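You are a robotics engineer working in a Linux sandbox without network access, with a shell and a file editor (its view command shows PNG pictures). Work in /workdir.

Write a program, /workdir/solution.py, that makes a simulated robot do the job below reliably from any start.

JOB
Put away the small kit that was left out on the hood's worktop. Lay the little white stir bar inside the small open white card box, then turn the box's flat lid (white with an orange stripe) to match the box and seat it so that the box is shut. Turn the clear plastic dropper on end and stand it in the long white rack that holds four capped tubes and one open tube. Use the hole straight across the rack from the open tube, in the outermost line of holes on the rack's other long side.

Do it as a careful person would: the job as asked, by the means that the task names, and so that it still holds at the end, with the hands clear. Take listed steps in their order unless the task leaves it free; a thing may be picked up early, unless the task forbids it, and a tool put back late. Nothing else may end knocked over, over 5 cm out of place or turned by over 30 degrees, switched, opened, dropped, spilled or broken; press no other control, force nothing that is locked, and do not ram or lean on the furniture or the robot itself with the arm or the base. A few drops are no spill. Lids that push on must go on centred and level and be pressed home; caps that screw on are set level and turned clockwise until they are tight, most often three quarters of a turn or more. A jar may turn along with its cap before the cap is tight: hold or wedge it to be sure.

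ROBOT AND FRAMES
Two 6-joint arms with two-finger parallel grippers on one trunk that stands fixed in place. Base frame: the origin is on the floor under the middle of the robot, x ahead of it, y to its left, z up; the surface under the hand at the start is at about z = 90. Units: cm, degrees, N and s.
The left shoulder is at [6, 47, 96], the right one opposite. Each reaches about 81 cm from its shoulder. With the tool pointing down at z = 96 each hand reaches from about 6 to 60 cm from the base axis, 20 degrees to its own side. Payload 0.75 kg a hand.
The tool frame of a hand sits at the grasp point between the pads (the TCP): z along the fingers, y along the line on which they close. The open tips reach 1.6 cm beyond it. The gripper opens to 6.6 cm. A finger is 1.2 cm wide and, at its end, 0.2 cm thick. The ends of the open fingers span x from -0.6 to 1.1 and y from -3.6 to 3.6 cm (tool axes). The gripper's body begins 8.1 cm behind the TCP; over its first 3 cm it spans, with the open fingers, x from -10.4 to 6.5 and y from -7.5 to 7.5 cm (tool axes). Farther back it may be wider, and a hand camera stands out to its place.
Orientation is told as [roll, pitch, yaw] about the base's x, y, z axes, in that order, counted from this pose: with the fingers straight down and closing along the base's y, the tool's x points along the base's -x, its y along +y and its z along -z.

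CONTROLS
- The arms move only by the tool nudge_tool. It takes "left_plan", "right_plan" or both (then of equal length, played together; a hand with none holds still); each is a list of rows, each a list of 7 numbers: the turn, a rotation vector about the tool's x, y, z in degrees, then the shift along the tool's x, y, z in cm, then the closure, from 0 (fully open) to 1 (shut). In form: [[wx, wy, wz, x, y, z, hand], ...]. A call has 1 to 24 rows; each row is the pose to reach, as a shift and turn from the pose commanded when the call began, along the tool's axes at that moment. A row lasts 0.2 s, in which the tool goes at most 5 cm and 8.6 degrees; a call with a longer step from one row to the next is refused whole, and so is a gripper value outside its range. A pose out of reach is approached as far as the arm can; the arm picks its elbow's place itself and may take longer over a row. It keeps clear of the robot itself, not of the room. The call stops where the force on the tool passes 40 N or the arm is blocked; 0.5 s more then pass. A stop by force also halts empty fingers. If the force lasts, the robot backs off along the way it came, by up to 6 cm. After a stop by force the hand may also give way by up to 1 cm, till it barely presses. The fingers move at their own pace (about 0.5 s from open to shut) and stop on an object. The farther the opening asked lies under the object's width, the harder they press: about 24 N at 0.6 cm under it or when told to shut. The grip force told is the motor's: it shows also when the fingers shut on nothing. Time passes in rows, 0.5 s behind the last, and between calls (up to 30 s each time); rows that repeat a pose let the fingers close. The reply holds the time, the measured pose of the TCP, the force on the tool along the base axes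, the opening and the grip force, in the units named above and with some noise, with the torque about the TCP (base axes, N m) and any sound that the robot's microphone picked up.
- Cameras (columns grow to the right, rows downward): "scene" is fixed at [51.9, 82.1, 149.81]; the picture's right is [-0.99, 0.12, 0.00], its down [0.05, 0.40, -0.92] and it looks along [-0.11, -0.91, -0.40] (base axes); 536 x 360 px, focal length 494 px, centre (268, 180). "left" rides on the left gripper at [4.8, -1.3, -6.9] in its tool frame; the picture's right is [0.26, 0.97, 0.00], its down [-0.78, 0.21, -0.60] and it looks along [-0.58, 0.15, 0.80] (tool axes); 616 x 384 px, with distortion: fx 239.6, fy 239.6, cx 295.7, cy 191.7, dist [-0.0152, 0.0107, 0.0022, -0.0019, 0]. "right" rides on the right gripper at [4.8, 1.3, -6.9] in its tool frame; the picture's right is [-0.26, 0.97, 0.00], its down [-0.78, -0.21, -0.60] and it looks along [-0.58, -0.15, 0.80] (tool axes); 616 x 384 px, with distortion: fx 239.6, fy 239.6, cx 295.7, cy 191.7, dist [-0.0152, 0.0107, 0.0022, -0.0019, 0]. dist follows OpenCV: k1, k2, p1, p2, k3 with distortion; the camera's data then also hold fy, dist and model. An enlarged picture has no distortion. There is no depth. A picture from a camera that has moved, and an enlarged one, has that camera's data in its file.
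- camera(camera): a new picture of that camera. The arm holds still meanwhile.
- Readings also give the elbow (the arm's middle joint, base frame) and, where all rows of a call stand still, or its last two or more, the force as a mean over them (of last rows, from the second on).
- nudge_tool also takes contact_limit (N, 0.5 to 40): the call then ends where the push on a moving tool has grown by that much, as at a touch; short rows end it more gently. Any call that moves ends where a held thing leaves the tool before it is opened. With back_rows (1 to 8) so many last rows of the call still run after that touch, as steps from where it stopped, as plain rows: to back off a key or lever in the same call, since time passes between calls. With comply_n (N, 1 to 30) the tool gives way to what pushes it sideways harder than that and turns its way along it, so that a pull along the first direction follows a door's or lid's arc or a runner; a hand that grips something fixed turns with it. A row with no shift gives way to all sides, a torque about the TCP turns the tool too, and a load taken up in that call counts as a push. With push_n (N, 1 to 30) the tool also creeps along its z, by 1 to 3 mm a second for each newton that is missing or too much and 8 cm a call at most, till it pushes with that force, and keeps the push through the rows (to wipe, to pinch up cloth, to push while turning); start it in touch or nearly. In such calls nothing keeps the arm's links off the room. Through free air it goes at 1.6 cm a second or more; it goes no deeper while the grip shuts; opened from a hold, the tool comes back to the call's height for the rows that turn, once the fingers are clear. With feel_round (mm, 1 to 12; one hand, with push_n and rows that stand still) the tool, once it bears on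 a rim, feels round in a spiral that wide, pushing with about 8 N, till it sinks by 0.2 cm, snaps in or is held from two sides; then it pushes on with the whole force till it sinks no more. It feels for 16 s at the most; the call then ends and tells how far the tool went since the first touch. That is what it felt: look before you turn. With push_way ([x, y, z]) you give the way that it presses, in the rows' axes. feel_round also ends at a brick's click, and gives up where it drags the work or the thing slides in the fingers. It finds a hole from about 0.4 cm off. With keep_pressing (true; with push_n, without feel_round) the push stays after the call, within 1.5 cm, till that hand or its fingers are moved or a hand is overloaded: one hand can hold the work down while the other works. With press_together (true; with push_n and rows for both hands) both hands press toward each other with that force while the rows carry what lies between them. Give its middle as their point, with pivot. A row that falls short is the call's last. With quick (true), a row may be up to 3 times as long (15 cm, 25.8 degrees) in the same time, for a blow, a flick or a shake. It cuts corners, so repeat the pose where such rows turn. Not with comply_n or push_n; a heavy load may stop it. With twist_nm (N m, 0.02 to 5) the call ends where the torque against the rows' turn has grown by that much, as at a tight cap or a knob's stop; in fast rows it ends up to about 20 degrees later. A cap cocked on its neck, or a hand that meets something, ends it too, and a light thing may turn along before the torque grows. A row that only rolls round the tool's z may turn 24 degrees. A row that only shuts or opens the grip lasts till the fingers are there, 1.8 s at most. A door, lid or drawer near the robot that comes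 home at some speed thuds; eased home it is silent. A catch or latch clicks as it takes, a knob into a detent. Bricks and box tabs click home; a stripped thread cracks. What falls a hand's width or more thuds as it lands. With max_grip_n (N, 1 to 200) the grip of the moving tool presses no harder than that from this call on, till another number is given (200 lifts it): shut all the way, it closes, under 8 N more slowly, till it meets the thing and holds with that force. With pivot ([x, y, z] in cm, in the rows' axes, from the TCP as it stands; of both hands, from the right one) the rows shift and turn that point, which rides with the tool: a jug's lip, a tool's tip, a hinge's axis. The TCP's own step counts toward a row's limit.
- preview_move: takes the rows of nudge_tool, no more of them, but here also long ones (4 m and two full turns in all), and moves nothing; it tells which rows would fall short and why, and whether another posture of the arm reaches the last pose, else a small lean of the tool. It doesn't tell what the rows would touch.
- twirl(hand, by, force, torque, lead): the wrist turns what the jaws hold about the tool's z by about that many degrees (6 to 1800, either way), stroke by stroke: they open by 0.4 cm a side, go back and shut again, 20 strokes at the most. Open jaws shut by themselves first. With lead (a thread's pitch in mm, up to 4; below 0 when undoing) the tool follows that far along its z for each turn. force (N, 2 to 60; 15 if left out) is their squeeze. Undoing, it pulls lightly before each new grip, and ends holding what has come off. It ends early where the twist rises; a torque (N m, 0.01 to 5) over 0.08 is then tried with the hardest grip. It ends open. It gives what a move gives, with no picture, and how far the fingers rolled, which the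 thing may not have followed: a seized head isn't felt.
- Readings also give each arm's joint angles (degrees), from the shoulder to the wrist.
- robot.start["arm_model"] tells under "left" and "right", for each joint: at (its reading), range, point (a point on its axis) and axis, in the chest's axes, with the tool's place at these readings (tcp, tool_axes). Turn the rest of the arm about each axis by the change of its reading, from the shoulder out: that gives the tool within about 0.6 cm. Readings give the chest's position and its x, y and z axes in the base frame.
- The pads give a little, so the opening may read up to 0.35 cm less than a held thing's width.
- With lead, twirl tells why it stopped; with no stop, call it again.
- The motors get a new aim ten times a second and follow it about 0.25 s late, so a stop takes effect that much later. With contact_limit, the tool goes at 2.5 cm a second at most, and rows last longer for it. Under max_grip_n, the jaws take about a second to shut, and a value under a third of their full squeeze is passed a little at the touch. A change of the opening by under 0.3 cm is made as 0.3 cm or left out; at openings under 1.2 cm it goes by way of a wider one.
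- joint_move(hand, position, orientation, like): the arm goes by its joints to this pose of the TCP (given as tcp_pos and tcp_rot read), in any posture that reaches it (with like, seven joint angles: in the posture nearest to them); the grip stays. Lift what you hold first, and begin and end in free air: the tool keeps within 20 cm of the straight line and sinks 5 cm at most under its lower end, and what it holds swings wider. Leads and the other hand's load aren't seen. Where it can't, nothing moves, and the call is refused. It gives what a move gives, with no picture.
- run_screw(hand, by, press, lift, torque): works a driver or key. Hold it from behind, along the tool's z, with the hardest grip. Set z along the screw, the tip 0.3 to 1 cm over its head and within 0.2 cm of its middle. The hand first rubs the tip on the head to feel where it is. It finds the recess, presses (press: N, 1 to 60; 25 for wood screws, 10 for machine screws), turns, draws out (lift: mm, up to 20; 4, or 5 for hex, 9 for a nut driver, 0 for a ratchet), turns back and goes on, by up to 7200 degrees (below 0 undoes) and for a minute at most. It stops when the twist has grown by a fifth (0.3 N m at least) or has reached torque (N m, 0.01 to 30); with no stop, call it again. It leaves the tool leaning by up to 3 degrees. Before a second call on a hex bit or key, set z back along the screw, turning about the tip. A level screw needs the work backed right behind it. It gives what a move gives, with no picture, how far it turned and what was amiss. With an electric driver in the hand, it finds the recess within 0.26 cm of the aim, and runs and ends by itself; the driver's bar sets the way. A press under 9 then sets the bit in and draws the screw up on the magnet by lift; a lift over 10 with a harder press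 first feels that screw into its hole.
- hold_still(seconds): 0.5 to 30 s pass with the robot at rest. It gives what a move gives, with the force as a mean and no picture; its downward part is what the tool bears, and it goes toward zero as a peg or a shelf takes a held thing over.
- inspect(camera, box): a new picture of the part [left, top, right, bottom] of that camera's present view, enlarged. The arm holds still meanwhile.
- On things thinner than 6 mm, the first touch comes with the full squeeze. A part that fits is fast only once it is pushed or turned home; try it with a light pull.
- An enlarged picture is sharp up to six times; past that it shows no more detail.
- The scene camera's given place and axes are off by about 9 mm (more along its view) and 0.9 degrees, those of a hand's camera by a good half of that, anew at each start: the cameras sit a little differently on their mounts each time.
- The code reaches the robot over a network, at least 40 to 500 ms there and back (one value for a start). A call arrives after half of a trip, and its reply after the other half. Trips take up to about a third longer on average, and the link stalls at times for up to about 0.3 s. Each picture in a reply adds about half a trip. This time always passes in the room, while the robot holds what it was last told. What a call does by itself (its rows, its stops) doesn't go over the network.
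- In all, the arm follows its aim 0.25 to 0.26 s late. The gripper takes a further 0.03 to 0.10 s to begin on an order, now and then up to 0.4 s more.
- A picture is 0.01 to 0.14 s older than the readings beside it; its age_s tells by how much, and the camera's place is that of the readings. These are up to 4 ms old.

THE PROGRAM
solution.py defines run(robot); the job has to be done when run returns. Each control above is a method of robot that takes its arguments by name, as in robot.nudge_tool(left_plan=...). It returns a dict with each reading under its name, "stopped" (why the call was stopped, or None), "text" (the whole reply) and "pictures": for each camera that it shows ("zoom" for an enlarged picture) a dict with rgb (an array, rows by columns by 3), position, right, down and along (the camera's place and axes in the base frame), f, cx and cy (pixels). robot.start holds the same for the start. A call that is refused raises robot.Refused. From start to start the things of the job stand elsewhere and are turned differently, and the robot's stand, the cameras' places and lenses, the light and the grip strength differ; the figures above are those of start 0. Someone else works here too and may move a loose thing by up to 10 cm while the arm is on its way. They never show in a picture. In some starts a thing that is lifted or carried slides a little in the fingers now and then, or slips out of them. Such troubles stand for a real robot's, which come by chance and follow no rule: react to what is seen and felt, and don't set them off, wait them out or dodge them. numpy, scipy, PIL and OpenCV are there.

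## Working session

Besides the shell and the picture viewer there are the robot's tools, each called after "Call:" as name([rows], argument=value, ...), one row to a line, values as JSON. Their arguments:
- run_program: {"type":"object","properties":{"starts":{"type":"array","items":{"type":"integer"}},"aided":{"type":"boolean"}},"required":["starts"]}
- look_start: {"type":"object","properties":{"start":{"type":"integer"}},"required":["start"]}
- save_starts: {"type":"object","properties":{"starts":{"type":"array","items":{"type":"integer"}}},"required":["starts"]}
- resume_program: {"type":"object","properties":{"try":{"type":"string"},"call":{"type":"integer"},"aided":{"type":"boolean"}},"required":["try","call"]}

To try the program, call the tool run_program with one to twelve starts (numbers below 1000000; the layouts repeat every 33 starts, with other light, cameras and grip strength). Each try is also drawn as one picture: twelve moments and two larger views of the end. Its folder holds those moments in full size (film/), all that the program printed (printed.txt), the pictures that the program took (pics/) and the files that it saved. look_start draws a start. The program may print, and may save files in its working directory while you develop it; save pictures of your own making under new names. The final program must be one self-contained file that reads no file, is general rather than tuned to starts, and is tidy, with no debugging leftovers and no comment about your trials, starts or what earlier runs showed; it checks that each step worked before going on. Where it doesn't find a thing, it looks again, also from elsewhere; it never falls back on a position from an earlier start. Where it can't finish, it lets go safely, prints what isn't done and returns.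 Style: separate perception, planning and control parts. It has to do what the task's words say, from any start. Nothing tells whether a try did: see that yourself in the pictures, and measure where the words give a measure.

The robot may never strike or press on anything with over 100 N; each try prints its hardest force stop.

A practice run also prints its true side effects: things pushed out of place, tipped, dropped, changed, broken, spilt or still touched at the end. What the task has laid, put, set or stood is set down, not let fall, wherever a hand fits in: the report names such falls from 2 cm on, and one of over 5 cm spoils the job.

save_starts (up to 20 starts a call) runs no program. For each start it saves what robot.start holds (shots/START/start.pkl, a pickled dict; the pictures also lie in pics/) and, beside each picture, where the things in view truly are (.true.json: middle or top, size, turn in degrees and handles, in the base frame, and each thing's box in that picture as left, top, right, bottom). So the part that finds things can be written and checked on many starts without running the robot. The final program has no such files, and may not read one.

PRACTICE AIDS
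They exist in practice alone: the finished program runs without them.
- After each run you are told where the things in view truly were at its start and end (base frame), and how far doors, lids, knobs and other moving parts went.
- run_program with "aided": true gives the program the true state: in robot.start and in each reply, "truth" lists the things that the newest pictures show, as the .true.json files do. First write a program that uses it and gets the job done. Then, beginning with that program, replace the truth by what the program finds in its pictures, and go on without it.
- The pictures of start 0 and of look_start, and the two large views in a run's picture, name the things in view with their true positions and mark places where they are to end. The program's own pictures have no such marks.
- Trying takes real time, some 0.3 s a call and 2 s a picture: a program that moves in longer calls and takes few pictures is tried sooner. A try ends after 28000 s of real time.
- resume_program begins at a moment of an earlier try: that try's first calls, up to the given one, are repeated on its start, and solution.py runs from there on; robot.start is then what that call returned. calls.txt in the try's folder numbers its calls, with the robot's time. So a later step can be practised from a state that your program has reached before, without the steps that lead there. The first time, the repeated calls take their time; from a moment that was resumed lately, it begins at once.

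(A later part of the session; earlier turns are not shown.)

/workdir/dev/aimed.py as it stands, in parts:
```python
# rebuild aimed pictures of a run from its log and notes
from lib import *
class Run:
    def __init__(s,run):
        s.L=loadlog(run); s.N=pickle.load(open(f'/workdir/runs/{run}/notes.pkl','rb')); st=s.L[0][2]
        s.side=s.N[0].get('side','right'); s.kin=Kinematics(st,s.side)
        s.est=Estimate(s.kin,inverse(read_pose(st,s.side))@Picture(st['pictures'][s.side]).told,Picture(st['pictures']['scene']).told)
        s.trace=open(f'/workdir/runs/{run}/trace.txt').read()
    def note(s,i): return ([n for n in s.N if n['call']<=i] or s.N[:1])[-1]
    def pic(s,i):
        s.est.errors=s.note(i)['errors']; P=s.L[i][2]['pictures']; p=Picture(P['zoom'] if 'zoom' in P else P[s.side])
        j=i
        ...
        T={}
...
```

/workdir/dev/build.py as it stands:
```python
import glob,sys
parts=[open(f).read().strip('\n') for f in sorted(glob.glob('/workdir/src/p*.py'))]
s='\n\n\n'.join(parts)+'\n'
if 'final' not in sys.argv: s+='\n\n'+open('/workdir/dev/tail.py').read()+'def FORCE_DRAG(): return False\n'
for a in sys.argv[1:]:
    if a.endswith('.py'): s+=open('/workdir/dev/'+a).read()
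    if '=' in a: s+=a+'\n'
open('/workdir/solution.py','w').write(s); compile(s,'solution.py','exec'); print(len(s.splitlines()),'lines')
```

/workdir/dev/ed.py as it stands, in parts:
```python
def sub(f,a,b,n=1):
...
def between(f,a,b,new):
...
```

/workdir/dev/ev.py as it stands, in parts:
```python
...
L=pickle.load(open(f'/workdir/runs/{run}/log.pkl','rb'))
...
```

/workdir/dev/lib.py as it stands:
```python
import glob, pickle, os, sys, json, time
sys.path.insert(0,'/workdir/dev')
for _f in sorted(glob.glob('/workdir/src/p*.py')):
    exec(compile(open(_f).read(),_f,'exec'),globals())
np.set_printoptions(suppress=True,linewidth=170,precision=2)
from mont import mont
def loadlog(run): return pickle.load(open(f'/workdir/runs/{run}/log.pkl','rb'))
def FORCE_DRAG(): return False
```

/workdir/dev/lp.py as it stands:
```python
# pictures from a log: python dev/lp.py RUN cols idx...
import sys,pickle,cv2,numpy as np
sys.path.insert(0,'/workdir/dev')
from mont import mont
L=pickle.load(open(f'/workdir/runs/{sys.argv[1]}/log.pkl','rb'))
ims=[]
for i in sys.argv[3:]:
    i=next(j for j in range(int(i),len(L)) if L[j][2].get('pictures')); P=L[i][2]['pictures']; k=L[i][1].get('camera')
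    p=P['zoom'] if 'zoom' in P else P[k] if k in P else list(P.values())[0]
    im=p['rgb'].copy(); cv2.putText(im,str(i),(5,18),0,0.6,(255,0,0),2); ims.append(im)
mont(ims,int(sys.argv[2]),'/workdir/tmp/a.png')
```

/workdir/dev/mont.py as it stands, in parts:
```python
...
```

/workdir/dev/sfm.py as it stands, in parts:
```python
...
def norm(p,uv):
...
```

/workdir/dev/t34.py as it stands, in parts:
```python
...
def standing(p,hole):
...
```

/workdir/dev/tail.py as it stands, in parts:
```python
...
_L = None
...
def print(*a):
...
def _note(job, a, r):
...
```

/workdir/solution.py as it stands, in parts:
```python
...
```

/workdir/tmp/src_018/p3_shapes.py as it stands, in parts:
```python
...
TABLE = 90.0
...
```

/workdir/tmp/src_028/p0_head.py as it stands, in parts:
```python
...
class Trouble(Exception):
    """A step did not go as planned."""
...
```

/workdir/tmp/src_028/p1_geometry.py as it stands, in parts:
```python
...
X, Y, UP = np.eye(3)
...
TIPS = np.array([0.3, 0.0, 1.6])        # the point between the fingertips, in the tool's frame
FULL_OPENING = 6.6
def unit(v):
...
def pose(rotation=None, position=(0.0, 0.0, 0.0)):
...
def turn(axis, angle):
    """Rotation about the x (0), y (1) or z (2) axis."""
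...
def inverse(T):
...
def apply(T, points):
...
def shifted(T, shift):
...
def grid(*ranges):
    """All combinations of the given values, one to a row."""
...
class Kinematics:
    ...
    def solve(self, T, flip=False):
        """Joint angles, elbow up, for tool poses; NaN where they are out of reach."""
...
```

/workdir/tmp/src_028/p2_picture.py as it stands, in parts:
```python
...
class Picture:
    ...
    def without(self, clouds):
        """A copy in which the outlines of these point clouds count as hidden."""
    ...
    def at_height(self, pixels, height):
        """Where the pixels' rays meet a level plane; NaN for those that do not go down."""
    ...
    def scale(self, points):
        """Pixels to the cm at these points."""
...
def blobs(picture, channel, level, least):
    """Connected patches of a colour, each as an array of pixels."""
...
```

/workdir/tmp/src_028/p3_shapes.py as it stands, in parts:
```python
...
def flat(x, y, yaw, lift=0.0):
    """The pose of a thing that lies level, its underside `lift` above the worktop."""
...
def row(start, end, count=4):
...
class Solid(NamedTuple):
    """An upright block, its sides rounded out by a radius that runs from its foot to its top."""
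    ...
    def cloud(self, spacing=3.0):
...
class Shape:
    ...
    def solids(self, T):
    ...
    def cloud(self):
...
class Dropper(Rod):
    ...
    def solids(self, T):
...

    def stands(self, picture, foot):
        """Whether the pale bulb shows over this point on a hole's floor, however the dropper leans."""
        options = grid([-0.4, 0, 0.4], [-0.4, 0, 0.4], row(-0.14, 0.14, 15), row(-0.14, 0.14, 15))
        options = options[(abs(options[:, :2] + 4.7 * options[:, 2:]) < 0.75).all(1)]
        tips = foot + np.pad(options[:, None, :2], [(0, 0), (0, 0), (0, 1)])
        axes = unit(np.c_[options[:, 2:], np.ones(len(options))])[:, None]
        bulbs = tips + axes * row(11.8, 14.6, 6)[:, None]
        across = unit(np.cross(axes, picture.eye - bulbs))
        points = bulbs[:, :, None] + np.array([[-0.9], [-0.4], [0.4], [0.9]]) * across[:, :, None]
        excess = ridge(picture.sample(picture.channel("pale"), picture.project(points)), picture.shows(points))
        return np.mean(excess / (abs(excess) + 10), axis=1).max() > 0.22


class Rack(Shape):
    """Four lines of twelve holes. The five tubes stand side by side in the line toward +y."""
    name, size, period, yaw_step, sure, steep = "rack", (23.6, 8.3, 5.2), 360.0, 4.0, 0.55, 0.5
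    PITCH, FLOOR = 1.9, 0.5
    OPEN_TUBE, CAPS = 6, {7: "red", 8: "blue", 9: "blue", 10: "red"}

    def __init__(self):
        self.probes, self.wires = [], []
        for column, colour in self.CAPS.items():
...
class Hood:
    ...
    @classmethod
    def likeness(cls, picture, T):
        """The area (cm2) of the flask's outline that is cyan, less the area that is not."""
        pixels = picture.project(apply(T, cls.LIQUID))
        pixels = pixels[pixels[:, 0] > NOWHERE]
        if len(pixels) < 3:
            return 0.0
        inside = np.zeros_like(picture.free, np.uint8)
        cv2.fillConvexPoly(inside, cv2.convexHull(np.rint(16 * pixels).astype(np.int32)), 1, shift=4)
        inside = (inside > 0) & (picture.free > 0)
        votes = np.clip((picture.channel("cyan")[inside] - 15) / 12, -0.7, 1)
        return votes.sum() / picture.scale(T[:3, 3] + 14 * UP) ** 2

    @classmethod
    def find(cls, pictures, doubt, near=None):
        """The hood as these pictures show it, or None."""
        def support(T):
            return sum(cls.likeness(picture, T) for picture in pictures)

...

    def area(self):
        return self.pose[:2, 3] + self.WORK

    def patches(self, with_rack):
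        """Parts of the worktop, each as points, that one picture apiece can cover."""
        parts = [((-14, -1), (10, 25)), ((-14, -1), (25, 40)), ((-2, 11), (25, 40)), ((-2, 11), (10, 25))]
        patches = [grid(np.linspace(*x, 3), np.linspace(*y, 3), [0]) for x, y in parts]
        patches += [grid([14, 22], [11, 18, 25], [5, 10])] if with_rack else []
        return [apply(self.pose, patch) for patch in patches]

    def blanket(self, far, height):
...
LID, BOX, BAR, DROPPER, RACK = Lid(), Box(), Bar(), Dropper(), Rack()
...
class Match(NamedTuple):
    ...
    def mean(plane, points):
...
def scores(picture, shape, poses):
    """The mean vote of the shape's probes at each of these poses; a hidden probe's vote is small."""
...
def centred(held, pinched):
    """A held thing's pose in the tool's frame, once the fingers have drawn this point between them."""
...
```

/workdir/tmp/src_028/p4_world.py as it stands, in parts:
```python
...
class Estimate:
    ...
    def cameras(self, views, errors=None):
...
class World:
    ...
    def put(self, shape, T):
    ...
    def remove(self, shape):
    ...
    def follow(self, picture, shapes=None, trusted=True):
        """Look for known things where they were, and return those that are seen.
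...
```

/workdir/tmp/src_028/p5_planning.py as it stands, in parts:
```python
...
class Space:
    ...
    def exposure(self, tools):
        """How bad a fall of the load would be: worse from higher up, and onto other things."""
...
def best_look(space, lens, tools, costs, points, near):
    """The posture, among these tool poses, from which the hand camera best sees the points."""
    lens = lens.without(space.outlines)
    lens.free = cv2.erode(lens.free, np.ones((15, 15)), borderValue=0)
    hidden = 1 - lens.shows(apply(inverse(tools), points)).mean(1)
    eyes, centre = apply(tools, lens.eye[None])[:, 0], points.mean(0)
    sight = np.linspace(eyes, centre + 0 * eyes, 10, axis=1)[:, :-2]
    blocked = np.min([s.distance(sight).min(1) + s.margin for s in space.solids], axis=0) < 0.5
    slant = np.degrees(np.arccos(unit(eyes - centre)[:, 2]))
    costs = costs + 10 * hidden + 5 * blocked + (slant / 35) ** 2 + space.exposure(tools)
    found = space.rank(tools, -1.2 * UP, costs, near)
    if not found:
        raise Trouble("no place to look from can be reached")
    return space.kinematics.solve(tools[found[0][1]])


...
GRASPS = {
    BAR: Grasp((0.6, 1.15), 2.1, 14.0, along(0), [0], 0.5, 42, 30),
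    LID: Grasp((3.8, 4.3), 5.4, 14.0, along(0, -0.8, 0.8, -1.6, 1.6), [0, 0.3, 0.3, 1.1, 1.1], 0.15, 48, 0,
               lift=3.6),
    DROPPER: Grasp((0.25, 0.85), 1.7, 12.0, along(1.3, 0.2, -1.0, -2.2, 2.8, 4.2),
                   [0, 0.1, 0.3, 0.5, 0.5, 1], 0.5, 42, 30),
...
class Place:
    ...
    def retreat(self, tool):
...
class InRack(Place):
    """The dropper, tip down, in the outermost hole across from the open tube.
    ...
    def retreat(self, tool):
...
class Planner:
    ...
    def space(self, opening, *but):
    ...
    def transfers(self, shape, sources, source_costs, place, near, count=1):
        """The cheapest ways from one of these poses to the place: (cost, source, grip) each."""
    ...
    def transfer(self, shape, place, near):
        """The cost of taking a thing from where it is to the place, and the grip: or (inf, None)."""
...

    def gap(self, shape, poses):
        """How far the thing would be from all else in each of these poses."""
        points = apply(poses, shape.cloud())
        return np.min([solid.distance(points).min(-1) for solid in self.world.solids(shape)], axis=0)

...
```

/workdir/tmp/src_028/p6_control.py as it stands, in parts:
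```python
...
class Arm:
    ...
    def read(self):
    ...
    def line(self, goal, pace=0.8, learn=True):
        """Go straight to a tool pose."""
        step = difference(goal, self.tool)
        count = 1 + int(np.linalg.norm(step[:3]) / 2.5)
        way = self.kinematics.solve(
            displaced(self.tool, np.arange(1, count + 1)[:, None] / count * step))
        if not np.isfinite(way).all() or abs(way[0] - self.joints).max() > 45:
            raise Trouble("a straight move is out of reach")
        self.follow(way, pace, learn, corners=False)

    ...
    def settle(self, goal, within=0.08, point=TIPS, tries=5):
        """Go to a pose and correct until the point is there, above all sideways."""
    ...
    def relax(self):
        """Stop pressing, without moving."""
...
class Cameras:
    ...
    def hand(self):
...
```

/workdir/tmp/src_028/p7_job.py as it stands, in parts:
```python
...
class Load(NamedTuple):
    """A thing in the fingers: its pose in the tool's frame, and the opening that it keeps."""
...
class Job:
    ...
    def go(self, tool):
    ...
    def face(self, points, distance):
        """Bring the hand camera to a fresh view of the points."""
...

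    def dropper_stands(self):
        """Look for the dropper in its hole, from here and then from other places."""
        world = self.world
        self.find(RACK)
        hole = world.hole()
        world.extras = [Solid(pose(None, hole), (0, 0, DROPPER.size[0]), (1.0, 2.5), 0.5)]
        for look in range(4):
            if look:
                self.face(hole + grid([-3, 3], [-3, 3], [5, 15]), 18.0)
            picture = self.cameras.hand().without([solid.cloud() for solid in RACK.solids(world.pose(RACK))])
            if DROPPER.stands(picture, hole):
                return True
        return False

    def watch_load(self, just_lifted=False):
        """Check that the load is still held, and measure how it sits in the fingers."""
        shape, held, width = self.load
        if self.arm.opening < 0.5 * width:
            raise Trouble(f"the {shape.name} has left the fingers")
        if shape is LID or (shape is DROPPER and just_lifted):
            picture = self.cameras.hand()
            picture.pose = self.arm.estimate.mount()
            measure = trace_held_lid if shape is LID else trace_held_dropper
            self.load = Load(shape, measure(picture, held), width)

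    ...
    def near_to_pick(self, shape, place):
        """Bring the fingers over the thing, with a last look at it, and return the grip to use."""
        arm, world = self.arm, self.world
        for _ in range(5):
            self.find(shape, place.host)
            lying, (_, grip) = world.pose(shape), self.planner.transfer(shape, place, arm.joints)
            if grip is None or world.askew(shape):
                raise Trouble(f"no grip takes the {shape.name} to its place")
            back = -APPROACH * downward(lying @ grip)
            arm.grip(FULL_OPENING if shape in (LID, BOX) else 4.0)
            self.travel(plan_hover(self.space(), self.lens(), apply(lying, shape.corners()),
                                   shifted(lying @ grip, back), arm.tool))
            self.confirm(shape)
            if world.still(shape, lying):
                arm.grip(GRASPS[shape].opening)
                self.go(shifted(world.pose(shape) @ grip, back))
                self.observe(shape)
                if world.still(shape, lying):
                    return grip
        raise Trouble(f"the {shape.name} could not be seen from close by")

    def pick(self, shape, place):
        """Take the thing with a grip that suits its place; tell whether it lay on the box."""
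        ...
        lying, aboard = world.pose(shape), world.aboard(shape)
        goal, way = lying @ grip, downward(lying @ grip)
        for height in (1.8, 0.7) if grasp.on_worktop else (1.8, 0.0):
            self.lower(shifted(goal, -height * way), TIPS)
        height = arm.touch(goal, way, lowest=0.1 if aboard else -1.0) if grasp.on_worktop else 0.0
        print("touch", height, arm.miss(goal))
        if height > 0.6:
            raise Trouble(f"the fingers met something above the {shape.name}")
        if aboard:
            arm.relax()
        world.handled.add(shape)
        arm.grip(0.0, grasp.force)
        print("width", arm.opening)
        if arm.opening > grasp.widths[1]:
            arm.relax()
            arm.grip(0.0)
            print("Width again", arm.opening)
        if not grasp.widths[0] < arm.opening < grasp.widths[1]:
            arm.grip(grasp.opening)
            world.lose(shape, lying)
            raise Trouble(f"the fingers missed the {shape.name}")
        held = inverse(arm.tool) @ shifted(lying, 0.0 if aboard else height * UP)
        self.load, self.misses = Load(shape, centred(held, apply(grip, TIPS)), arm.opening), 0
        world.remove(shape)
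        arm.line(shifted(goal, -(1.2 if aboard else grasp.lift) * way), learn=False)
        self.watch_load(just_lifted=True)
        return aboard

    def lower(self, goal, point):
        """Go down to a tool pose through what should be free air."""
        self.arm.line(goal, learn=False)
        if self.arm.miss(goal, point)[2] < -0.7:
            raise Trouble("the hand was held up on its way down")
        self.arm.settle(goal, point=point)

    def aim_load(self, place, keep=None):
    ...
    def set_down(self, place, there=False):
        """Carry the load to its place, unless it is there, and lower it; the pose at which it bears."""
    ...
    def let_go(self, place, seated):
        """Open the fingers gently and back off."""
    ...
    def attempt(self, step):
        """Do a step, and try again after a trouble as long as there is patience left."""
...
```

```bash
cd /workdir && cat dev/ed.py dev/inject.py && cat > /tmp/t.py <<'E'
from ed import *
# hood fit
sub(p3,'''        return votes.sum() / picture.scale(T[:3, 3] + 14 * UP) ** 2
''','''        return votes.sum() * (np.linalg.norm(picture.eye - near[:3, 3] - 14 * UP) / picture.focal[0]) ** 2
''')
sub(p3,'''    def likeness(cls, picture, T):
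        """The area (cm2) of the flask's outline that is cyan, less the area that is not."""''','''    def likeness(cls, picture, T, near):
        """The area of the flask's outline that is cyan, less the area that is not, in cm2 at `near`."""''')
between(p3,'        def support(T):\n','    def area(self):','''        def support(T, start):
            return sum(cls.likeness(picture, T, start) for picture in pictures)

        starts = [] if near is None else [near]
        for picture in pictures if near is None else []:
            for blob in blobs(picture, "cyan", 30, 200):
                x, y, _ = picture.at_height(blob.mean(0), TABLE + 14)
                starts += [flat(x, y, 0.0)] if 25 < x < 65 and abs(y) < 80 else []
        best, merit = None, 30.0
        for start in starts:
            T = start
            for step in (3, 3, 1.5, 1.5, 0.7, 0.7, 0.3, 0.3):
                T = max(shifted(T, step * grid([0, -1, 1], [0, -1, 1], [0])), key=lambda T: support(T, start))
            best, merit = (cls(T, doubt), support(T, T)) if support(T, T) > merit else (best, merit)
        return best

''')
sub(p3,'''        patches += [grid([14, 22], [11, 18, 25], [5, 10])] if with_rack else []
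''','''        patches += [grid([14, 22], [11, 18, 25], [5, 10])] if with_rack else []
        patches += [self.LIQUID[::4]] if self.doubt else []
''')
sub(p5,'''    costs = costs + 10 * hidden + 5 * blocked + (slant / 35) ** 2 + space.exposure(tools)''',
'''    costs = costs + 10 * hidden + 5 * blocked + (slant / 35) ** 2 + (slant / 54) ** 8 + space.exposure(tools)''')
E
dev/x /tmp/t.py; grep -n "def between" -A8 dev/ed.py | head -20; sed -n '/def find(cls/,/def area/p' src/p3_shapes.py
```

```text
def sub(f,a,b,n=1):
    s=open(f).read(); assert s.count(a)>=1,(f,a); open(f,'w').write(s.replace(a,b) if n==0 else s.replace(a,b,n))
def between(f,a,b,new):
    s=open(f).read(); i=s.index(a); j=s.index(b,i) if b else len(s); open(f,'w').write(s[:i]+new+s[j:])
p1,p2,p3,p4,p5,p6,p7=['/workdir/src/'+n for n in('p1_geometry.py','p2_picture.py','p3_shapes.py','p4_world.py','p5_planning.py','p6_control.py','p7_job.py')]
# ---- stress test: drops are injected at random moments of a carry
_INJ = dict(lid=3, drag=1)
_job = None
_init = Job.__init__
def _new(self, robot):
    global _job, _rng
    _job = self; _rng = np.random.default_rng(int(abs(robot.start['right_tcp_pos'][1]) * 1000) + 7); _init(self, robot)
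Job.__init__ = _new
def FORCE_DRAG():
    if _INJ.get('drag', 0) and LID in _job.world.handled:
        _INJ['drag'] -= 1; return True
    return False
_call = Arm.call
def _icall(self, control, **k):
    ld = _job.load; key = self.side + '_plan'
    if control == 'nudge_tool' and ld and _INJ.get(ld.shape.name, 0) and self.closure == 1.0 and self.opening > 0.5 * ld.width and np.abs(np.array(k[key])[:, :6]).max() > 0.01:
        rows = k[key]; here = self.tool @ ld.pose
        for i, r in enumerate(rows):
            T = self.tool @ pose(from_rotvec(r[:3]), r[3:6]) @ ld.pose
            near = BOX in _job.world.stays and 1.5 < np.linalg.norm((T - _job.world.pose(BOX))[:2, 3]) < 5.5
            if T[2, 3] > TABLE + 1.5 and _rng.random() < (0.3 if near else 0.025):
                _INJ[ld.shape.name] -= 1
                _call(self, control, **{key: rows[:i + 1] + [r[:6] + [1 - (ld.width + 0.8) / 6.6]] * 2})
                _call(self, control, **{key: [[0] * 6 + [1.0]] * 4})
                self.command = self.kinematics.forward(self.read + self.friction.lead(0))
                raise Trouble('INJECTED drop at %s' % (T[:3, 3] - (_job.world.pose(BOX)[:3, 3] if BOX in _job.world.stays else 0)).round(1))
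    _call(self, control, **k)
Arm.call = _icall
3:def between(f,a,b,new):
4-    s=open(f).read(); i=s.index(a); j=s.index(b,i) if b else len(s); open(f,'w').write(s[:i]+new+s[j:])
5-p1,p2,p3,p4,p5,p6,p7=['/workdir/src/'+n for n in('p1_geometry.py','p2_picture.py','p3_shapes.py','p4_world.py','p5_planning.py','p6_control.py','p7_job.py')]
    def find(cls, pictures, doubt, near=None):
        """The hood as these pictures show it, or None."""
        def support(T, start):
            return sum(cls.likeness(picture, T, start) for picture in pictures)

        starts = [] if near is None else [near]
        for picture in pictures if near is None else []:
            for blob in blobs(picture, "cyan", 30, 200):
                x, y, _ = picture.at_height(blob.mean(0), TABLE + 14)
                starts += [flat(x, y, 0.0)] if 25 < x < 65 and abs(y) < 80 else []
        best, merit = None, 30.0
        for start in starts:
            T = start
            for step in (3, 3, 1.5, 1.5, 0.7, 0.7, 0.3, 0.3):
                T = max(shifted(T, step * grid([0, -1, 1], [0, -1, 1], [0])), key=lambda T: support(T, start))
            best, merit = (cls(T, doubt), support(T, T)) if support(T, T) > merit else (best, merit)
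        return best

    def area(self):
```

```bash
cd /workdir && cat > /tmp/t.py <<'E'
from ed import *
between(p3,'    def stands(self, picture, foot):','class Rack(Shape):','''    def standing(self, pictures, mouth, depth):
        """Its pose in a hole of this depth, however it leans on the rim, or None if it is not seen there."""
        slopes = grid(row(-0.56, 0.56, 57), row(-0.56, 0.56, 57), [0])
        slopes = slopes[np.linalg.norm(slopes, axis=1) < 0.57]
        tips, down = mouth + 0.45 * np.clip(20 * slopes, -1, 1) - depth * (slopes + UP), -unit(slopes + UP)
        votes = 0.0
        for picture in pictures:
            across = unit(np.cross(picture.eye - tips, down))
            poses = (pose(np.stack([down, across, np.cross(down, across)], -1), tips - self.TIP * down)
                     @ inverse(self.axis))
            votes = votes + scores(picture, self, poses) / len(pictures)
        print("standing", votes.max(), slopes[votes.argmax()])
        return poses[votes.argmax()] if votes.max() > 0.3 else None


''')
sub(p5,'''    def gap(self, shape, poses):''','''    def regrip(self, leaning, near):
        """The leaning dropper's pose, spun about its axis, and a grip that stands it upright; or None."""
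        spun = leaning @ DROPPER.axis @ pose(turn(0, np.arange(0, 360, 15))) @ inverse(DROPPER.axis)
        ways = self.transfers(DROPPER, spun, np.zeros(len(spun)), InRack(), near)
        return (spun[ways[0][1]], GRASPS[DROPPER].grips[ways[0][2]] @ pose(None, 0.4 * UP)) if ways else None

    def gap(self, shape, poses):''')
between(p7,'    def dropper_stands(self):','    def watch_load(','''    def dropper_in_rack(self):
        """The dropper's pose in its hole, as seen from here and from other places, or None."""
        world, pictures = self.world, []
        self.find(RACK)
        hole = world.hole()
        world.extras = [Solid(pose(None, hole), (0, 0, DROPPER.size[0]), (0.0, 6.0), 0.5)]
        for look in range(3):
            if look:
                self.face(hole + grid([-4, 4], [-4, 4], [5, 15]), 18.0)
            pictures.append(self.cameras.hand().without([s.cloud() for s in RACK.solids(world.pose(RACK))]))
        return DROPPER.standing(pictures, world.hole(RACK.size[2]), RACK.size[2] - RACK.FLOOR)

''')
sub(p7,'''        if aboard:
            arm.relax()
        world.handled.add(shape)
        arm.grip(0.0, grasp.force)
''','''        if aboard:
            arm.relax()
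        self.pinch(shape, shifted(lying, 0.0 if aboard else height * UP), grip)
        arm.line(shifted(goal, -(1.2 if aboard else grasp.lift) * way), learn=False)
        self.watch_load(just_lifted=True)
        return aboard

    def pinch(self, shape, lying, grip):
        """Shut the fingers on the thing, and make sure that they have it."""
        arm, world, grasp = self.arm, self.world, GRASPS[shape]
        world.handled.add(shape)
        arm.grip(0.0, grasp.force)
''')
between(p7,'''        held = inverse(arm.tool) @ shifted(lying, 0.0 if aboard''','    def lower(self','''        self.load = Load(shape, centred(inverse(arm.tool) @ lying, apply(grip, TIPS)), arm.opening)
        self.misses = 0
        world.remove(shape)

    def right_dropper(self, leaning, place):
        """Take the dropper by its stem where it leans in its hole, and turn it upright."""
        arm, self.world.extras = self.arm, []
        self.world.put(DROPPER, leaning)
        found = self.planner.regrip(leaning, arm.joints)
        if found is None:
            raise Trouble("no grip rights the leaning dropper")
        leaning, grip = found
        arm.grip(3.0)
        self.go(shifted(leaning @ grip, place.retreat(leaning @ grip)))
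        arm.settle(leaning @ grip)
        self.pinch(DROPPER, leaning, grip)
        arm.line(shifted(self.aim_load(place, arm.tool), 1.2 * UP), pace=0.3, learn=False)

''')
E
dev/x /tmp/t.py; sed -n '/def solids(self, T):/,+3p' src/p3_shapes.py | head -20
cat > dev/exp_drop.py <<'E'
# ---- experiment: repeated placing of the dropper with several inclines
def _truth_line():
    T=_L.truth; d=T['dropper']; h=T['sample rack front hole']
    return f"tilt {d['tilt']} yaw {d['yaw']} c {(np.array(d['centre'])-h['top']).round(1)} rack {T['sample rack']['centre']}"
def _run(robot):
    job=Job(robot); job.attempt(job.prepare); job.attempt(job.survey); place=InRack()
    def first():
        world=job.world
        if job.load is None:
            job.find(DROPPER,RACK)
            cost, _ = job.planner.transfer(DROPPER, place, job.arm.joints)
            stopover = job.planner.stopover(DROPPER, place, job.arm.joints) if cost > 4 else None
            if stopover and job.planner.transfer(DROPPER, stopover, job.arm.joints)[0] + 1 < cost:
                job.pick(DROPPER, stopover); job.put(stopover)
            job.pick(DROPPER, place)
    job.attempt(first)
    there=False
    for inc in _INC:
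        InRack.INCLINE=inc
        seated=job.set_down(place,there); a=_truth_line(); job.let_go(place,seated); job.arm.grip(FULL_OPENING)
        T=job.dropper_in_rack(); _note(job,0,0)
        print('EXP',inc,a,'->',_truth_line(),'seen',None if T is None else np.degrees(np.arccos(-(T@DROPPER.axis)[2,0])))
        if T is None: break
        job.right_dropper(T,place); there=True
        print('regripped',_truth_line())
E
python dev/build.py exp_drop.py "_INC=[10,2.5,0,5.5,-2]"
```

```text
    def solids(self, T):
        return [Solid(T, self.size, margin=0.2)]

    def cloud(self):
    def solids(self, T):
        return [block(T, (-7.75, -3.2), (-0.65, 0.65), (0, 1.4), margin=0.2),
                block(T, (-3.2, 7.75), (-0.4, 0.4), (0, 1.0), margin=0.2)]

    def solids(self, T):
        return [Solid(T, self.size, margin=0.3), block(T, (-2, 10), (1.9, 3.8), (0, 10.6), margin=0.8)]


2458 lines
```

```bash
cd /workdir && cat > /tmp/t.py <<'E'
from ed import *
sub(p7,'''        arm, self.world.extras = self.arm, []
        self.world.put(DROPPER, leaning)
        found = self.planner.regrip(leaning, arm.joints)
        if found is None:
            raise Trouble("no grip rights the leaning dropper")
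        leaning, grip = found
        arm.grip(3.0)
        self.go(shifted(leaning @ grip, place.retreat(leaning @ grip)))
        arm.settle(leaning @ grip)
        self.pinch(DROPPER, leaning, grip)
''','''        arm, world = self.arm, self.world
        around, world.extras = world.extras, []
        found, world.extras = self.planner.regrip(leaning, arm.joints), around
        if found is None:
            raise Trouble("no grip rights the leaning dropper")
        leaning, grip = found
        arm.grip(3.0)
        self.go(shifted(leaning @ grip, place.retreat(leaning @ grip)))
        arm.settle(leaning @ grip)
        self.pinch(DROPPER, leaning, grip)
        world.extras = []
''')
E
dev/x /tmp/t.py; python dev/build.py exp_drop.py "_INC=[10,2.5,0,5.5,-2]"
```

```text
2459 lines
```

Call:
run_program(starts=[27,21], aided=true)

```text
start 27: the program ran to its end; ended at 175 s after 96 calls; force stops 0; side effects: dropper is still touched; picture: runs/030_start27/film.png
truly, at the start (base frame, cm): stir bar middle [43.8, -12.0, 90.5], turned 153.0 degrees; indicator paper box middle [40.7, -3.6, 91.3], turned -143.0 degrees; dropper middle [53.2, -7.9, 90.7], turned 76.0 degrees; sample rack front hole top [65.2, -6.5, 90.5], turned -92.0 degrees; heat knob middle [37.9, -21.5, 96.6], turned to 0.0 degrees (shut 0.0, open 270.0); stir knob middle [37.9, -31.0, 96.6], turned to 90.0 degrees (shut 0.0, open 270.0); large flask middle [49.8, -26.0, 110.1], turned -104.0 degrees; hotplate stirrer middle [46.3, -26.2, 115.0], turned -90.0 degrees; box lid middle [43.0, 5.0, 90.1], turned -90.0 degrees; hotplate power switch middle [44.9, -34.2, 92.9], turned to 11.0 degrees (shut -11.0, open 11.0); tube cap middle [70.7, -14.3, 99.9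], turned -115.0 degrees; tube cap middle [70.8, -12.4, 99.9], turned -70.0 degrees; tube cap middle [70.8, -10.5, 99.9], turned -105.0 degrees; tube cap middle [70.9, -8.6, 99.9], turned -120.0 degrees; sample tube middle [70.7, -14.3, 95.3], turned -115.0 degrees; rubber stopper middle [66.0, 27.0, 103.7], turned -60.0 degrees
truly, at the end (base frame, cm): stir bar middle [43.8, -12.0, 90.5], turned 153.0 degrees; indicator paper box middle [40.7, -3.6, 91.3], turned -143.0 degrees; dropper middle [49.9, -1.4, 93.0], turned 75.0 degrees; sample rack front hole top [65.2, -6.5, 90.5], turned -92.0 degrees; box lid middle [43.0, 5.0, 90.1], turned -90.0 degrees; sample rack middle [68.1, -5.7, 92.6], turned -92.0 degrees; blank tube middle [70.9, -6.7, 94.5], turned -90.0 degrees; sample tube middle [70.9, -8.6, 95.3], turned -120.0 degrees; sample tube middle [70.8, -10.5, 95.3], turned -105.0 degrees; tube cap middle [70.9, -8.6, 99.9], turned -120.0 degrees; tube cap middle [70.8, -10.5, 99.9], turned -105.0 degrees; sample tube middle [70.8, -12.4, 95.3], turned -70.0 degrees; tube cap middle [70.8, -12.4, 99.9], turned -70.0 degrees; sample tube middle [70.7, -14.3, 95.3], turned -115.0 degrees; hotplate stirrer middle [46.3, -26.2, 115.0], turned -90.0 degrees; tube cap middle [70.7, -14.3, 99.9], turned -115.0 degrees
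truly, parts that move: heat knob turns from 0 (shut) to 270 (open) degrees: 0 at the start, 0 to 0 on the way, 0 at the end; stir knob turns from 0 (shut) to 270 (open) degrees: 90 at the start, 90 to 90 on the way, 90 at the end; hotplate power switch turns from -11 (shut) to 11 (open) degrees: 11 at the start, 11 to 11 on the way, 11 at the end
~~~~~~^^^^^^^
  File "solution.py", line 2190, in near_to_place
    standing, goal = world.pose(host), self.aim_load(place)
                                       ~~~~~~~~~~~~~^^^^^^^
  File "solution.py", line 2178, in aim_load
    raise Trouble(f"the {self.load.shape.name} cannot be brought to its place as it is held")
<run_path>.Trouble: the dropper cannot be brought to its place as it is held

[96] Traceback (most recent call last):
  File "solution.py", line 2428, in run
    try: _run(_L)
         ~~~~^^^^
  File "solution.py", line 2453, i cpu 26s calls 97

start 21: the program ran to its end; ended at 196 s after 86 calls; force stops 0; side effects: dropper is still touched; picture: runs/030_start21/film.png
truly, at the start (base frame, cm): stir bar middle [41.4, -15.2, 90.5], turned -55.0 degrees; indicator paper box middle [56.0, -13.7, 91.3], turned -7.0 degrees; dropper middle [62.1, -12.4, 90.7], turned 90.0 degrees; sample rack front hole top [70.2, -11.5, 90.5], turned -92.0 degrees; heat knob middle [42.9, -26.5, 96.6], turned to 0.0 degrees (shut 0.0, open 270.0); stir knob middle [42.9, -36.0, 96.6], turned to 90.0 degrees (shut 0.0, open 270.0); large flask middle [54.8, -31.0, 110.1], turned -104.0 degrees; hotplate stirrer middle [51.3, -31.2, 115.0], turned -90.0 degrees; box lid middle [48.0, 0.0, 90.1], turned -90.0 degrees; small beaker middle [70.0, 46.0, 93.6], turned -125.0 degrees; teaspoon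 middle [68.5, 65.5, 90.7], turned -84.0 degrees; battery balance tare key middle [75.1, 54.1, 93.6], slid to -0.0 (shut 0.0, open 0.2); rubber stopper middle [71.0, 22.0, 103.7], turned -60.0 degrees; mixer switch middle [75.1, 32.6, 92.9], turned to -11.0 degrees (shut -11.0, open 11.0); small flask middle [71.0, 22.0, 96.8], turned -60.0 degrees
truly, at the end (base frame, cm): stir bar middle [41.4, -15.2, 90.5], turned -55.0 degrees; indicator paper box middle [56.0, -13.7, 91.3], turned -7.0 degrees; dropper middle [42.9, -3.0, 92.7], turned 87.0 degrees; sample rack front hole top [70.2, -11.5, 90.5], turned -92.0 degrees; box lid middle [48.0, 0.0, 90.1], turned -90.0 degrees; heat knob middle [42.9, -26.5, 96.6], turned to 0.0 degrees (shut 0.0, open 270.0); hotplate stirrer middle [51.3, -31.2, 115.0], turned -90.0 degrees; sample rack middle [73.1, -10.7, 92.6], turned -92.0 degrees; large flask middle [54.8, -31.0, 110.1], turned -104.0 degrees; blank tube middle [75.9, -11.7, 94.5], turned -90.0 degrees; sample tube middle [75.9, -13.6, 95.3], turned -120.0 degrees; sample tube middle [75.8, -15.5, 95.3], turned -105.0 degrees; sample tube middle [75.8, -17.4, 95.3], turned -70.0 degrees; sample tube middle [75.7, -19.3, 95.3], turned -115.0 degrees; small flask middle [71.0, 22.0, 96.8], turned -60.0 degrees; rubber stopper middle [71.0, 22.0, 103.7], turned -60.0 degrees
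truly, parts that move: heat knob turns from 0 (shut) to 270 (open) degrees: 0 at the start, 0 to 0 on the way, 0 at the end; stir knob turns from 0 (shut) to 270 (open) degrees: 90 at the start, 90 to 90 on the way, 90 at the end; battery balance tare key slides from 0 (shut) to 2 (open) mm: -0 at the start, -0 to -0 on the way, -0 at the end; mixer switch turns from -11 (shut) to 11 (open) degrees: -11 at the start, -11 to -11 on the way, -11 at the end
~~~~~~^^^^^^^
  File "solution.py", line 2190, in near_to_place
    standing, goal = world.pose(host), self.aim_load(place)
                                       ~~~~~~~~~~~~~^^^^^^^
  File "solution.py", line 2178, in aim_load
    raise Trouble(f"the {self.load.shape.name} cannot be brought to its place as it is held")
<run_path>.Trouble: the dropper cannot be brought to its place as it is held

[86] Traceback (most recent call last):
  File "solution.py", line 2428, in run
    try: _run(_L)
         ~~~~^^^^
  File "solution.py", line 2453, i cpu 25s calls 87
```

```bash
cd /workdir && python - <<'E'
s=open('dev/exp_drop.py').read()
s=s.replace("    job.attempt(first)\n","    InRack.INCLINE=_INC[0]; job.attempt(first)\n")
s=s.replace("for inc in _INC:","for inc,nxt in zip(_INC,_INC[1:]+[None]):").replace("        InRack.INCLINE=inc\n","")
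s=s.replace("if T is None: break","if T is None or nxt is None: break\n        InRack.INCLINE=nxt")
open('dev/exp_drop.py','w').write(s)
E
python dev/build.py exp_drop.py "_INC=[9,2.5,0,5.5,-2]"
```

```text
2459 lines
```

Call:
run_program(starts=[27], aided=true)

```text
start 27: the program ran to its end; ended at 256 s after 141 calls; force stops 0; side effects: dropper is still touched; picture: runs/031_start27/film.png
truly, at the start (base frame, cm): stir bar middle [43.8, -12.0, 90.5], turned 153.0 degrees; indicator paper box middle [40.7, -3.6, 91.3], turned -143.0 degrees; dropper middle [53.2, -7.9, 90.7], turned 76.0 degrees; sample rack front hole top [65.2, -6.5, 90.5], turned -92.0 degrees; heat knob middle [37.9, -21.5, 96.6], turned to 0.0 degrees (shut 0.0, open 270.0); stir knob middle [37.9, -31.0, 96.6], turned to 90.0 degrees (shut 0.0, open 270.0); large flask middle [49.8, -26.0, 110.1], turned -104.0 degrees; hotplate stirrer middle [46.3, -26.2, 115.0], turned -90.0 degrees; box lid middle [43.0, 5.0, 90.1], turned -90.0 degrees; hotplate power switch middle [44.9, -34.2, 92.9], turned to 11.0 degrees (shut -11.0, open 11.0); tube cap middle [70.7, -14.3, 99.9], turned -115.0 degrees; tube cap middle [70.8, -12.4, 99.9], turned -70.0 degrees; tube cap middle [70.8, -10.5, 99.9], turned -105.0 degrees; tube cap middle [70.9, -8.6, 99.9], turned -120.0 degrees; sample tube middle [70.7, -14.3, 95.3], turned -115.0 degrees; rubber stopper middle [66.0, 27.0, 103.7], turned -60.0 degrees
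truly, at the end (base frame, cm): stir bar middle [43.8, -12.0, 90.5], turned 153.0 degrees; indicator paper box middle [40.7, -3.6, 91.3], turned -143.0 degrees; dropper middle [66.9, -5.1, 97.7], turned -140.0 degrees; sample rack front hole top [65.8, -6.2, 90.5], turned -90.0 degrees; blank tube middle [71.5, -6.3, 94.5], turned -89.0 degrees; sample tube middle [71.5, -8.2, 95.3], turned -119.0 degrees; sample rack middle [68.7, -5.3, 92.6], turned -90.0 degrees; tube cap middle [71.5, -8.2, 99.9], turned -119.0 degrees; sample tube middle [71.5, -10.1, 95.3], turned -104.0 degrees; tube cap middle [71.5, -10.1, 99.9], turned -104.0 degrees; sample tube middle [71.5, -12.0, 95.3], turned -69.0 degrees; tube cap middle [71.5, -12.0, 99.9], turned -69.0 degrees; sample tube middle [71.5, -13.9, 95.3], turned -114.0 degrees; tube cap middle [71.5, -13.9, 99.9], turned -114.0 degrees; hotplate cord middle [82.1, -17.9, 91.7]; box lid middle [43.0, 5.0, 90.1], turned -90.0 degrees
truly, parts that move: heat knob turns from 0 (shut) to 270 (open) degrees: 0 at the start, 0 to 0 on the way, 0 at the end; stir knob turns from 0 (shut) to 270 (open) degrees: 90 at the start, 90 to 90 on the way, 90 at the end; hotplate power switch turns from -11 (shut) to 11 (open) degrees: 11 at the start, 11 to 11 on the way, 11 at the end
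   ~~~~~~~~~~~~~~~~~^^^^^^^^^
  File "solution.py", line 2166, in right_dropper
    arm.line(shifted(self.aim_load(place, arm.tool), 1.2 * UP), pace=0.3, learn=False)
    ~~~~~~~~^^^^^^^^^^^^^^^^^^^^^^^^^^^^^^^^^^^^^^^^^^^^^^^^^^^^^^^^^^^^^^^^^^^^^^^^^^
  File "solution.py", line 1814, in line
    raise Trouble("a straight move is out of reach")
<run_path>.Trouble: a straight move is out of reach

[135] EXP 9 tilt 80 yaw -139.0 c [0.6 0.8 7.9] rack [68.6, -5.2, 92.6] -> tilt 64 yaw -136.0 c [1.1 1.3 7.1] rack [68.6, -5.2, 92.6] seen 23.68
[141] Traceback (most recent call last):
  File "solution.py", line 2428, in run
    try: _run(_L)
         ~~~~^^^^
  File "solution.py", line 2457,  cpu 29s calls 142
```

```bash
cd /workdir && python dev/ev.py 031_start27 120 141 dropper 'sample rack' | head -30; python dev/lp.py 031_start27 2 130 132 135 && cat > /tmp/t.py <<'E'
from aimed import *
R=Run('031_start27')
for i in range(134,142):
    n,k,r=R.L[i]
    if n=='nudge_tool': print(i,r['right_tcp_pos'],r['right_tcp_rot'],r['right_joint angles'],r['right_width'],[ (t['centre'],t['tilt']) for t in r['truth'] if t['name'] in('dropper','sample rack')])
E
dev/x /tmp/t.py
```

```text
[120] above [-0.11 -0.06 -0.77 -0.15  0.28  0.  ] |[66.0, -5.7, 99.0] y-139 t80 |[68.3, -5.6, 92.6] y-92 t0
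[125] touch 0.12 [-0.04 -0.12 -0.12 -0.34  0.4  -0.28] |[66.3, -5.3, 98.4] y-139 t80 |[68.6, -5.2, 92.6] y-91 t0
[125] > let_go InRack ndarray 
[135] standing 0.37 [0.3  0.32 0.  ] |[66.8, -4.8, 97.6] y-136 t64 |[68.6, -5.2, 92.6] y-91 t0
[135] EXP 9 tilt 80 yaw -139.0 c [0.6 0.8 7.9] rack [68.6, -5.2, 92.6] -> tilt 64 yaw -136.0 c [1.1 1 
[141] width 0.65 |[66.9, -5.1, 97.7] y-140 t64 |[68.7, -5.3, 92.6] y-90 t0
[141] Traceback (most recent call last): 
134 [54.87, -9.11, 111.56] [-32.7, 36.8, 140.5] [46.4, 30.4, 0.0, 47.7, -30.8, 64.9, -101.4] 6.59 [([66.8, -4.8, 97.6], 64), ([68.6, -5.2, 92.6], 0)]
136 [55.01, -9.13, 111.57] [-32.6, 36.7, 140.2] [46.3, 30.8, 0.0, 47.0, -30.8, 65.4, -101.4] 3.02 [([66.8, -4.8, 97.6], 64), ([68.6, -5.2, 92.6], 0)]
137 [57.1, -8.18, 103.41] [-9.8, -55.0, 29.4] [43.8, 28.2, 0.0, 71.3, -39.9, 34.8, 43.3] 3.02 [([66.8, -4.8, 97.6], 64), ([68.6, -5.2, 92.6], 0)]
138 [61.32, -7.15, 100.09] [-10.2, -54.9, 29.7] [41.4, 38.0, 0.0, 60.8, -37.1, 33.9, 39.2] 3.02 [([66.8, -4.8, 97.6], 64), ([68.6, -5.2, 92.6], 0)]
139 [65.17, -6.01, 97.47] [-9.9, -55.3, 29.6] [39.7, 48.9, 0.0, 46.1, -32.2, 35.6, 33.1] 3.02 [([66.8, -4.8, 97.6], 64), ([68.6, -5.2, 92.6], 0)]
140 [65.29, -5.96, 97.55] [-10.1, -55.5, 29.7] [39.7, 49.1, 0.0, 45.5, -32.2, 35.8, 33.0] 3.02 [([66.8, -4.8, 97.6], 64), ([68.6, -5.2, 92.6], 0)]
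141 [65.35, -5.89, 97.63] [-10.3, -55.5, 29.6] [39.8, 49.6, 0.0, 44.5, -32.4, 36.5, 33.0] 0.65 [([66.9, -5.1, 97.7], 64), ([68.7, -5.3, 92.6], 0)]
```

View /workdir/tmp/a.png

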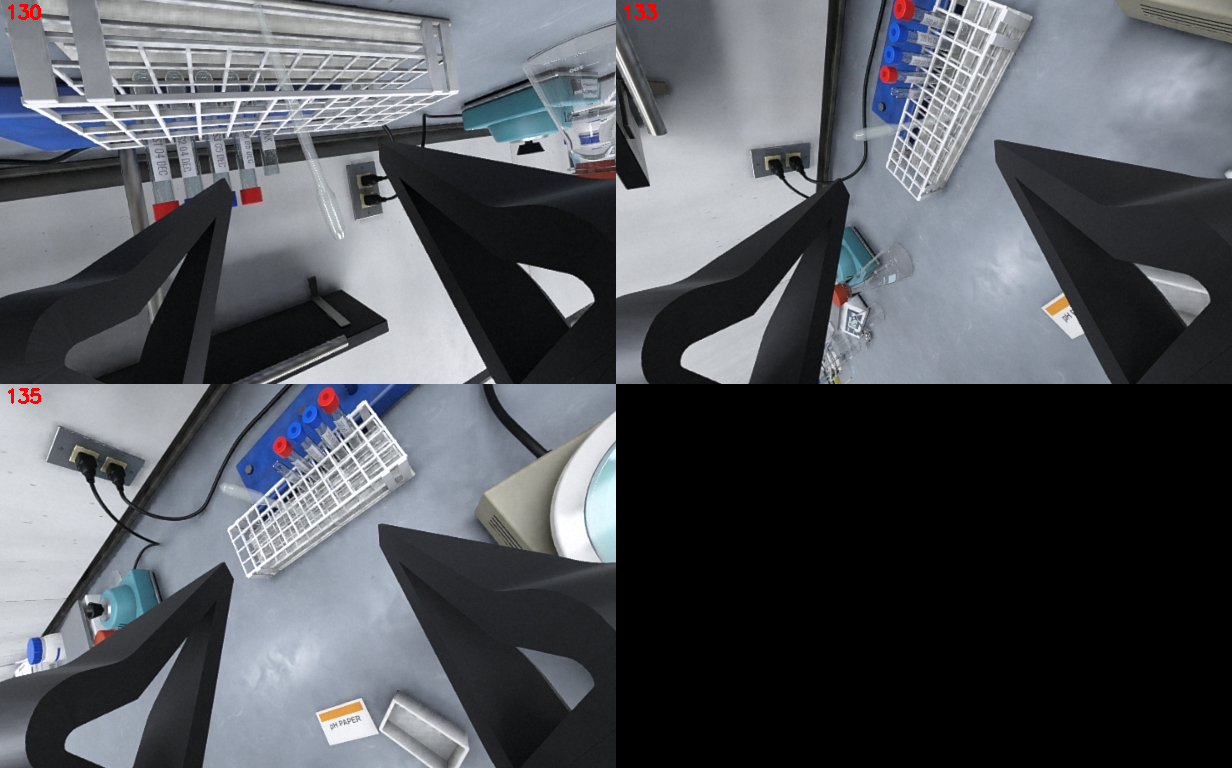

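```bash
cd /workdir && cat > /tmp/t.py <<'E'
from ed import *
sub(p6,'''        count = 1 + int(np.linalg.norm(step[:3]) / 2.5)
        way = self.kinematics.solve(
''','''        count = 1 + int(max(np.linalg.norm(step[:3]) / 2.5, np.linalg.norm(step[3:]) / 6))
        way = self.kinematics.solve(
''')
between(p7,'        hole = world.hole()\n','    def watch_load(','''        hole = world.hole()
        world.extras = [Solid(pose(None, hole), (0, 0, DROPPER.size[0]), (0.0, 6.0), 0.5)]
        for look in range(3):
            if look:
                self.face(hole + grid([-3, 5], [-5, 5], [5, 13]), 16.0)
            pictures.append(self.cameras.hand())
            world.follow(pictures[-1], [RACK])
        rack = [solid.cloud() for solid in RACK.solids(world.pose(RACK))]
        return DROPPER.standing([picture.without(rack) for picture in pictures], world.hole(RACK.size[2]),
                                RACK.size[2] - RACK.FLOOR)

''')
E
dev/x /tmp/t.py; python dev/build.py exp_drop.py "_INC=[9,2.5,0,5.5,-2]"
```

```text
2462 lines
```

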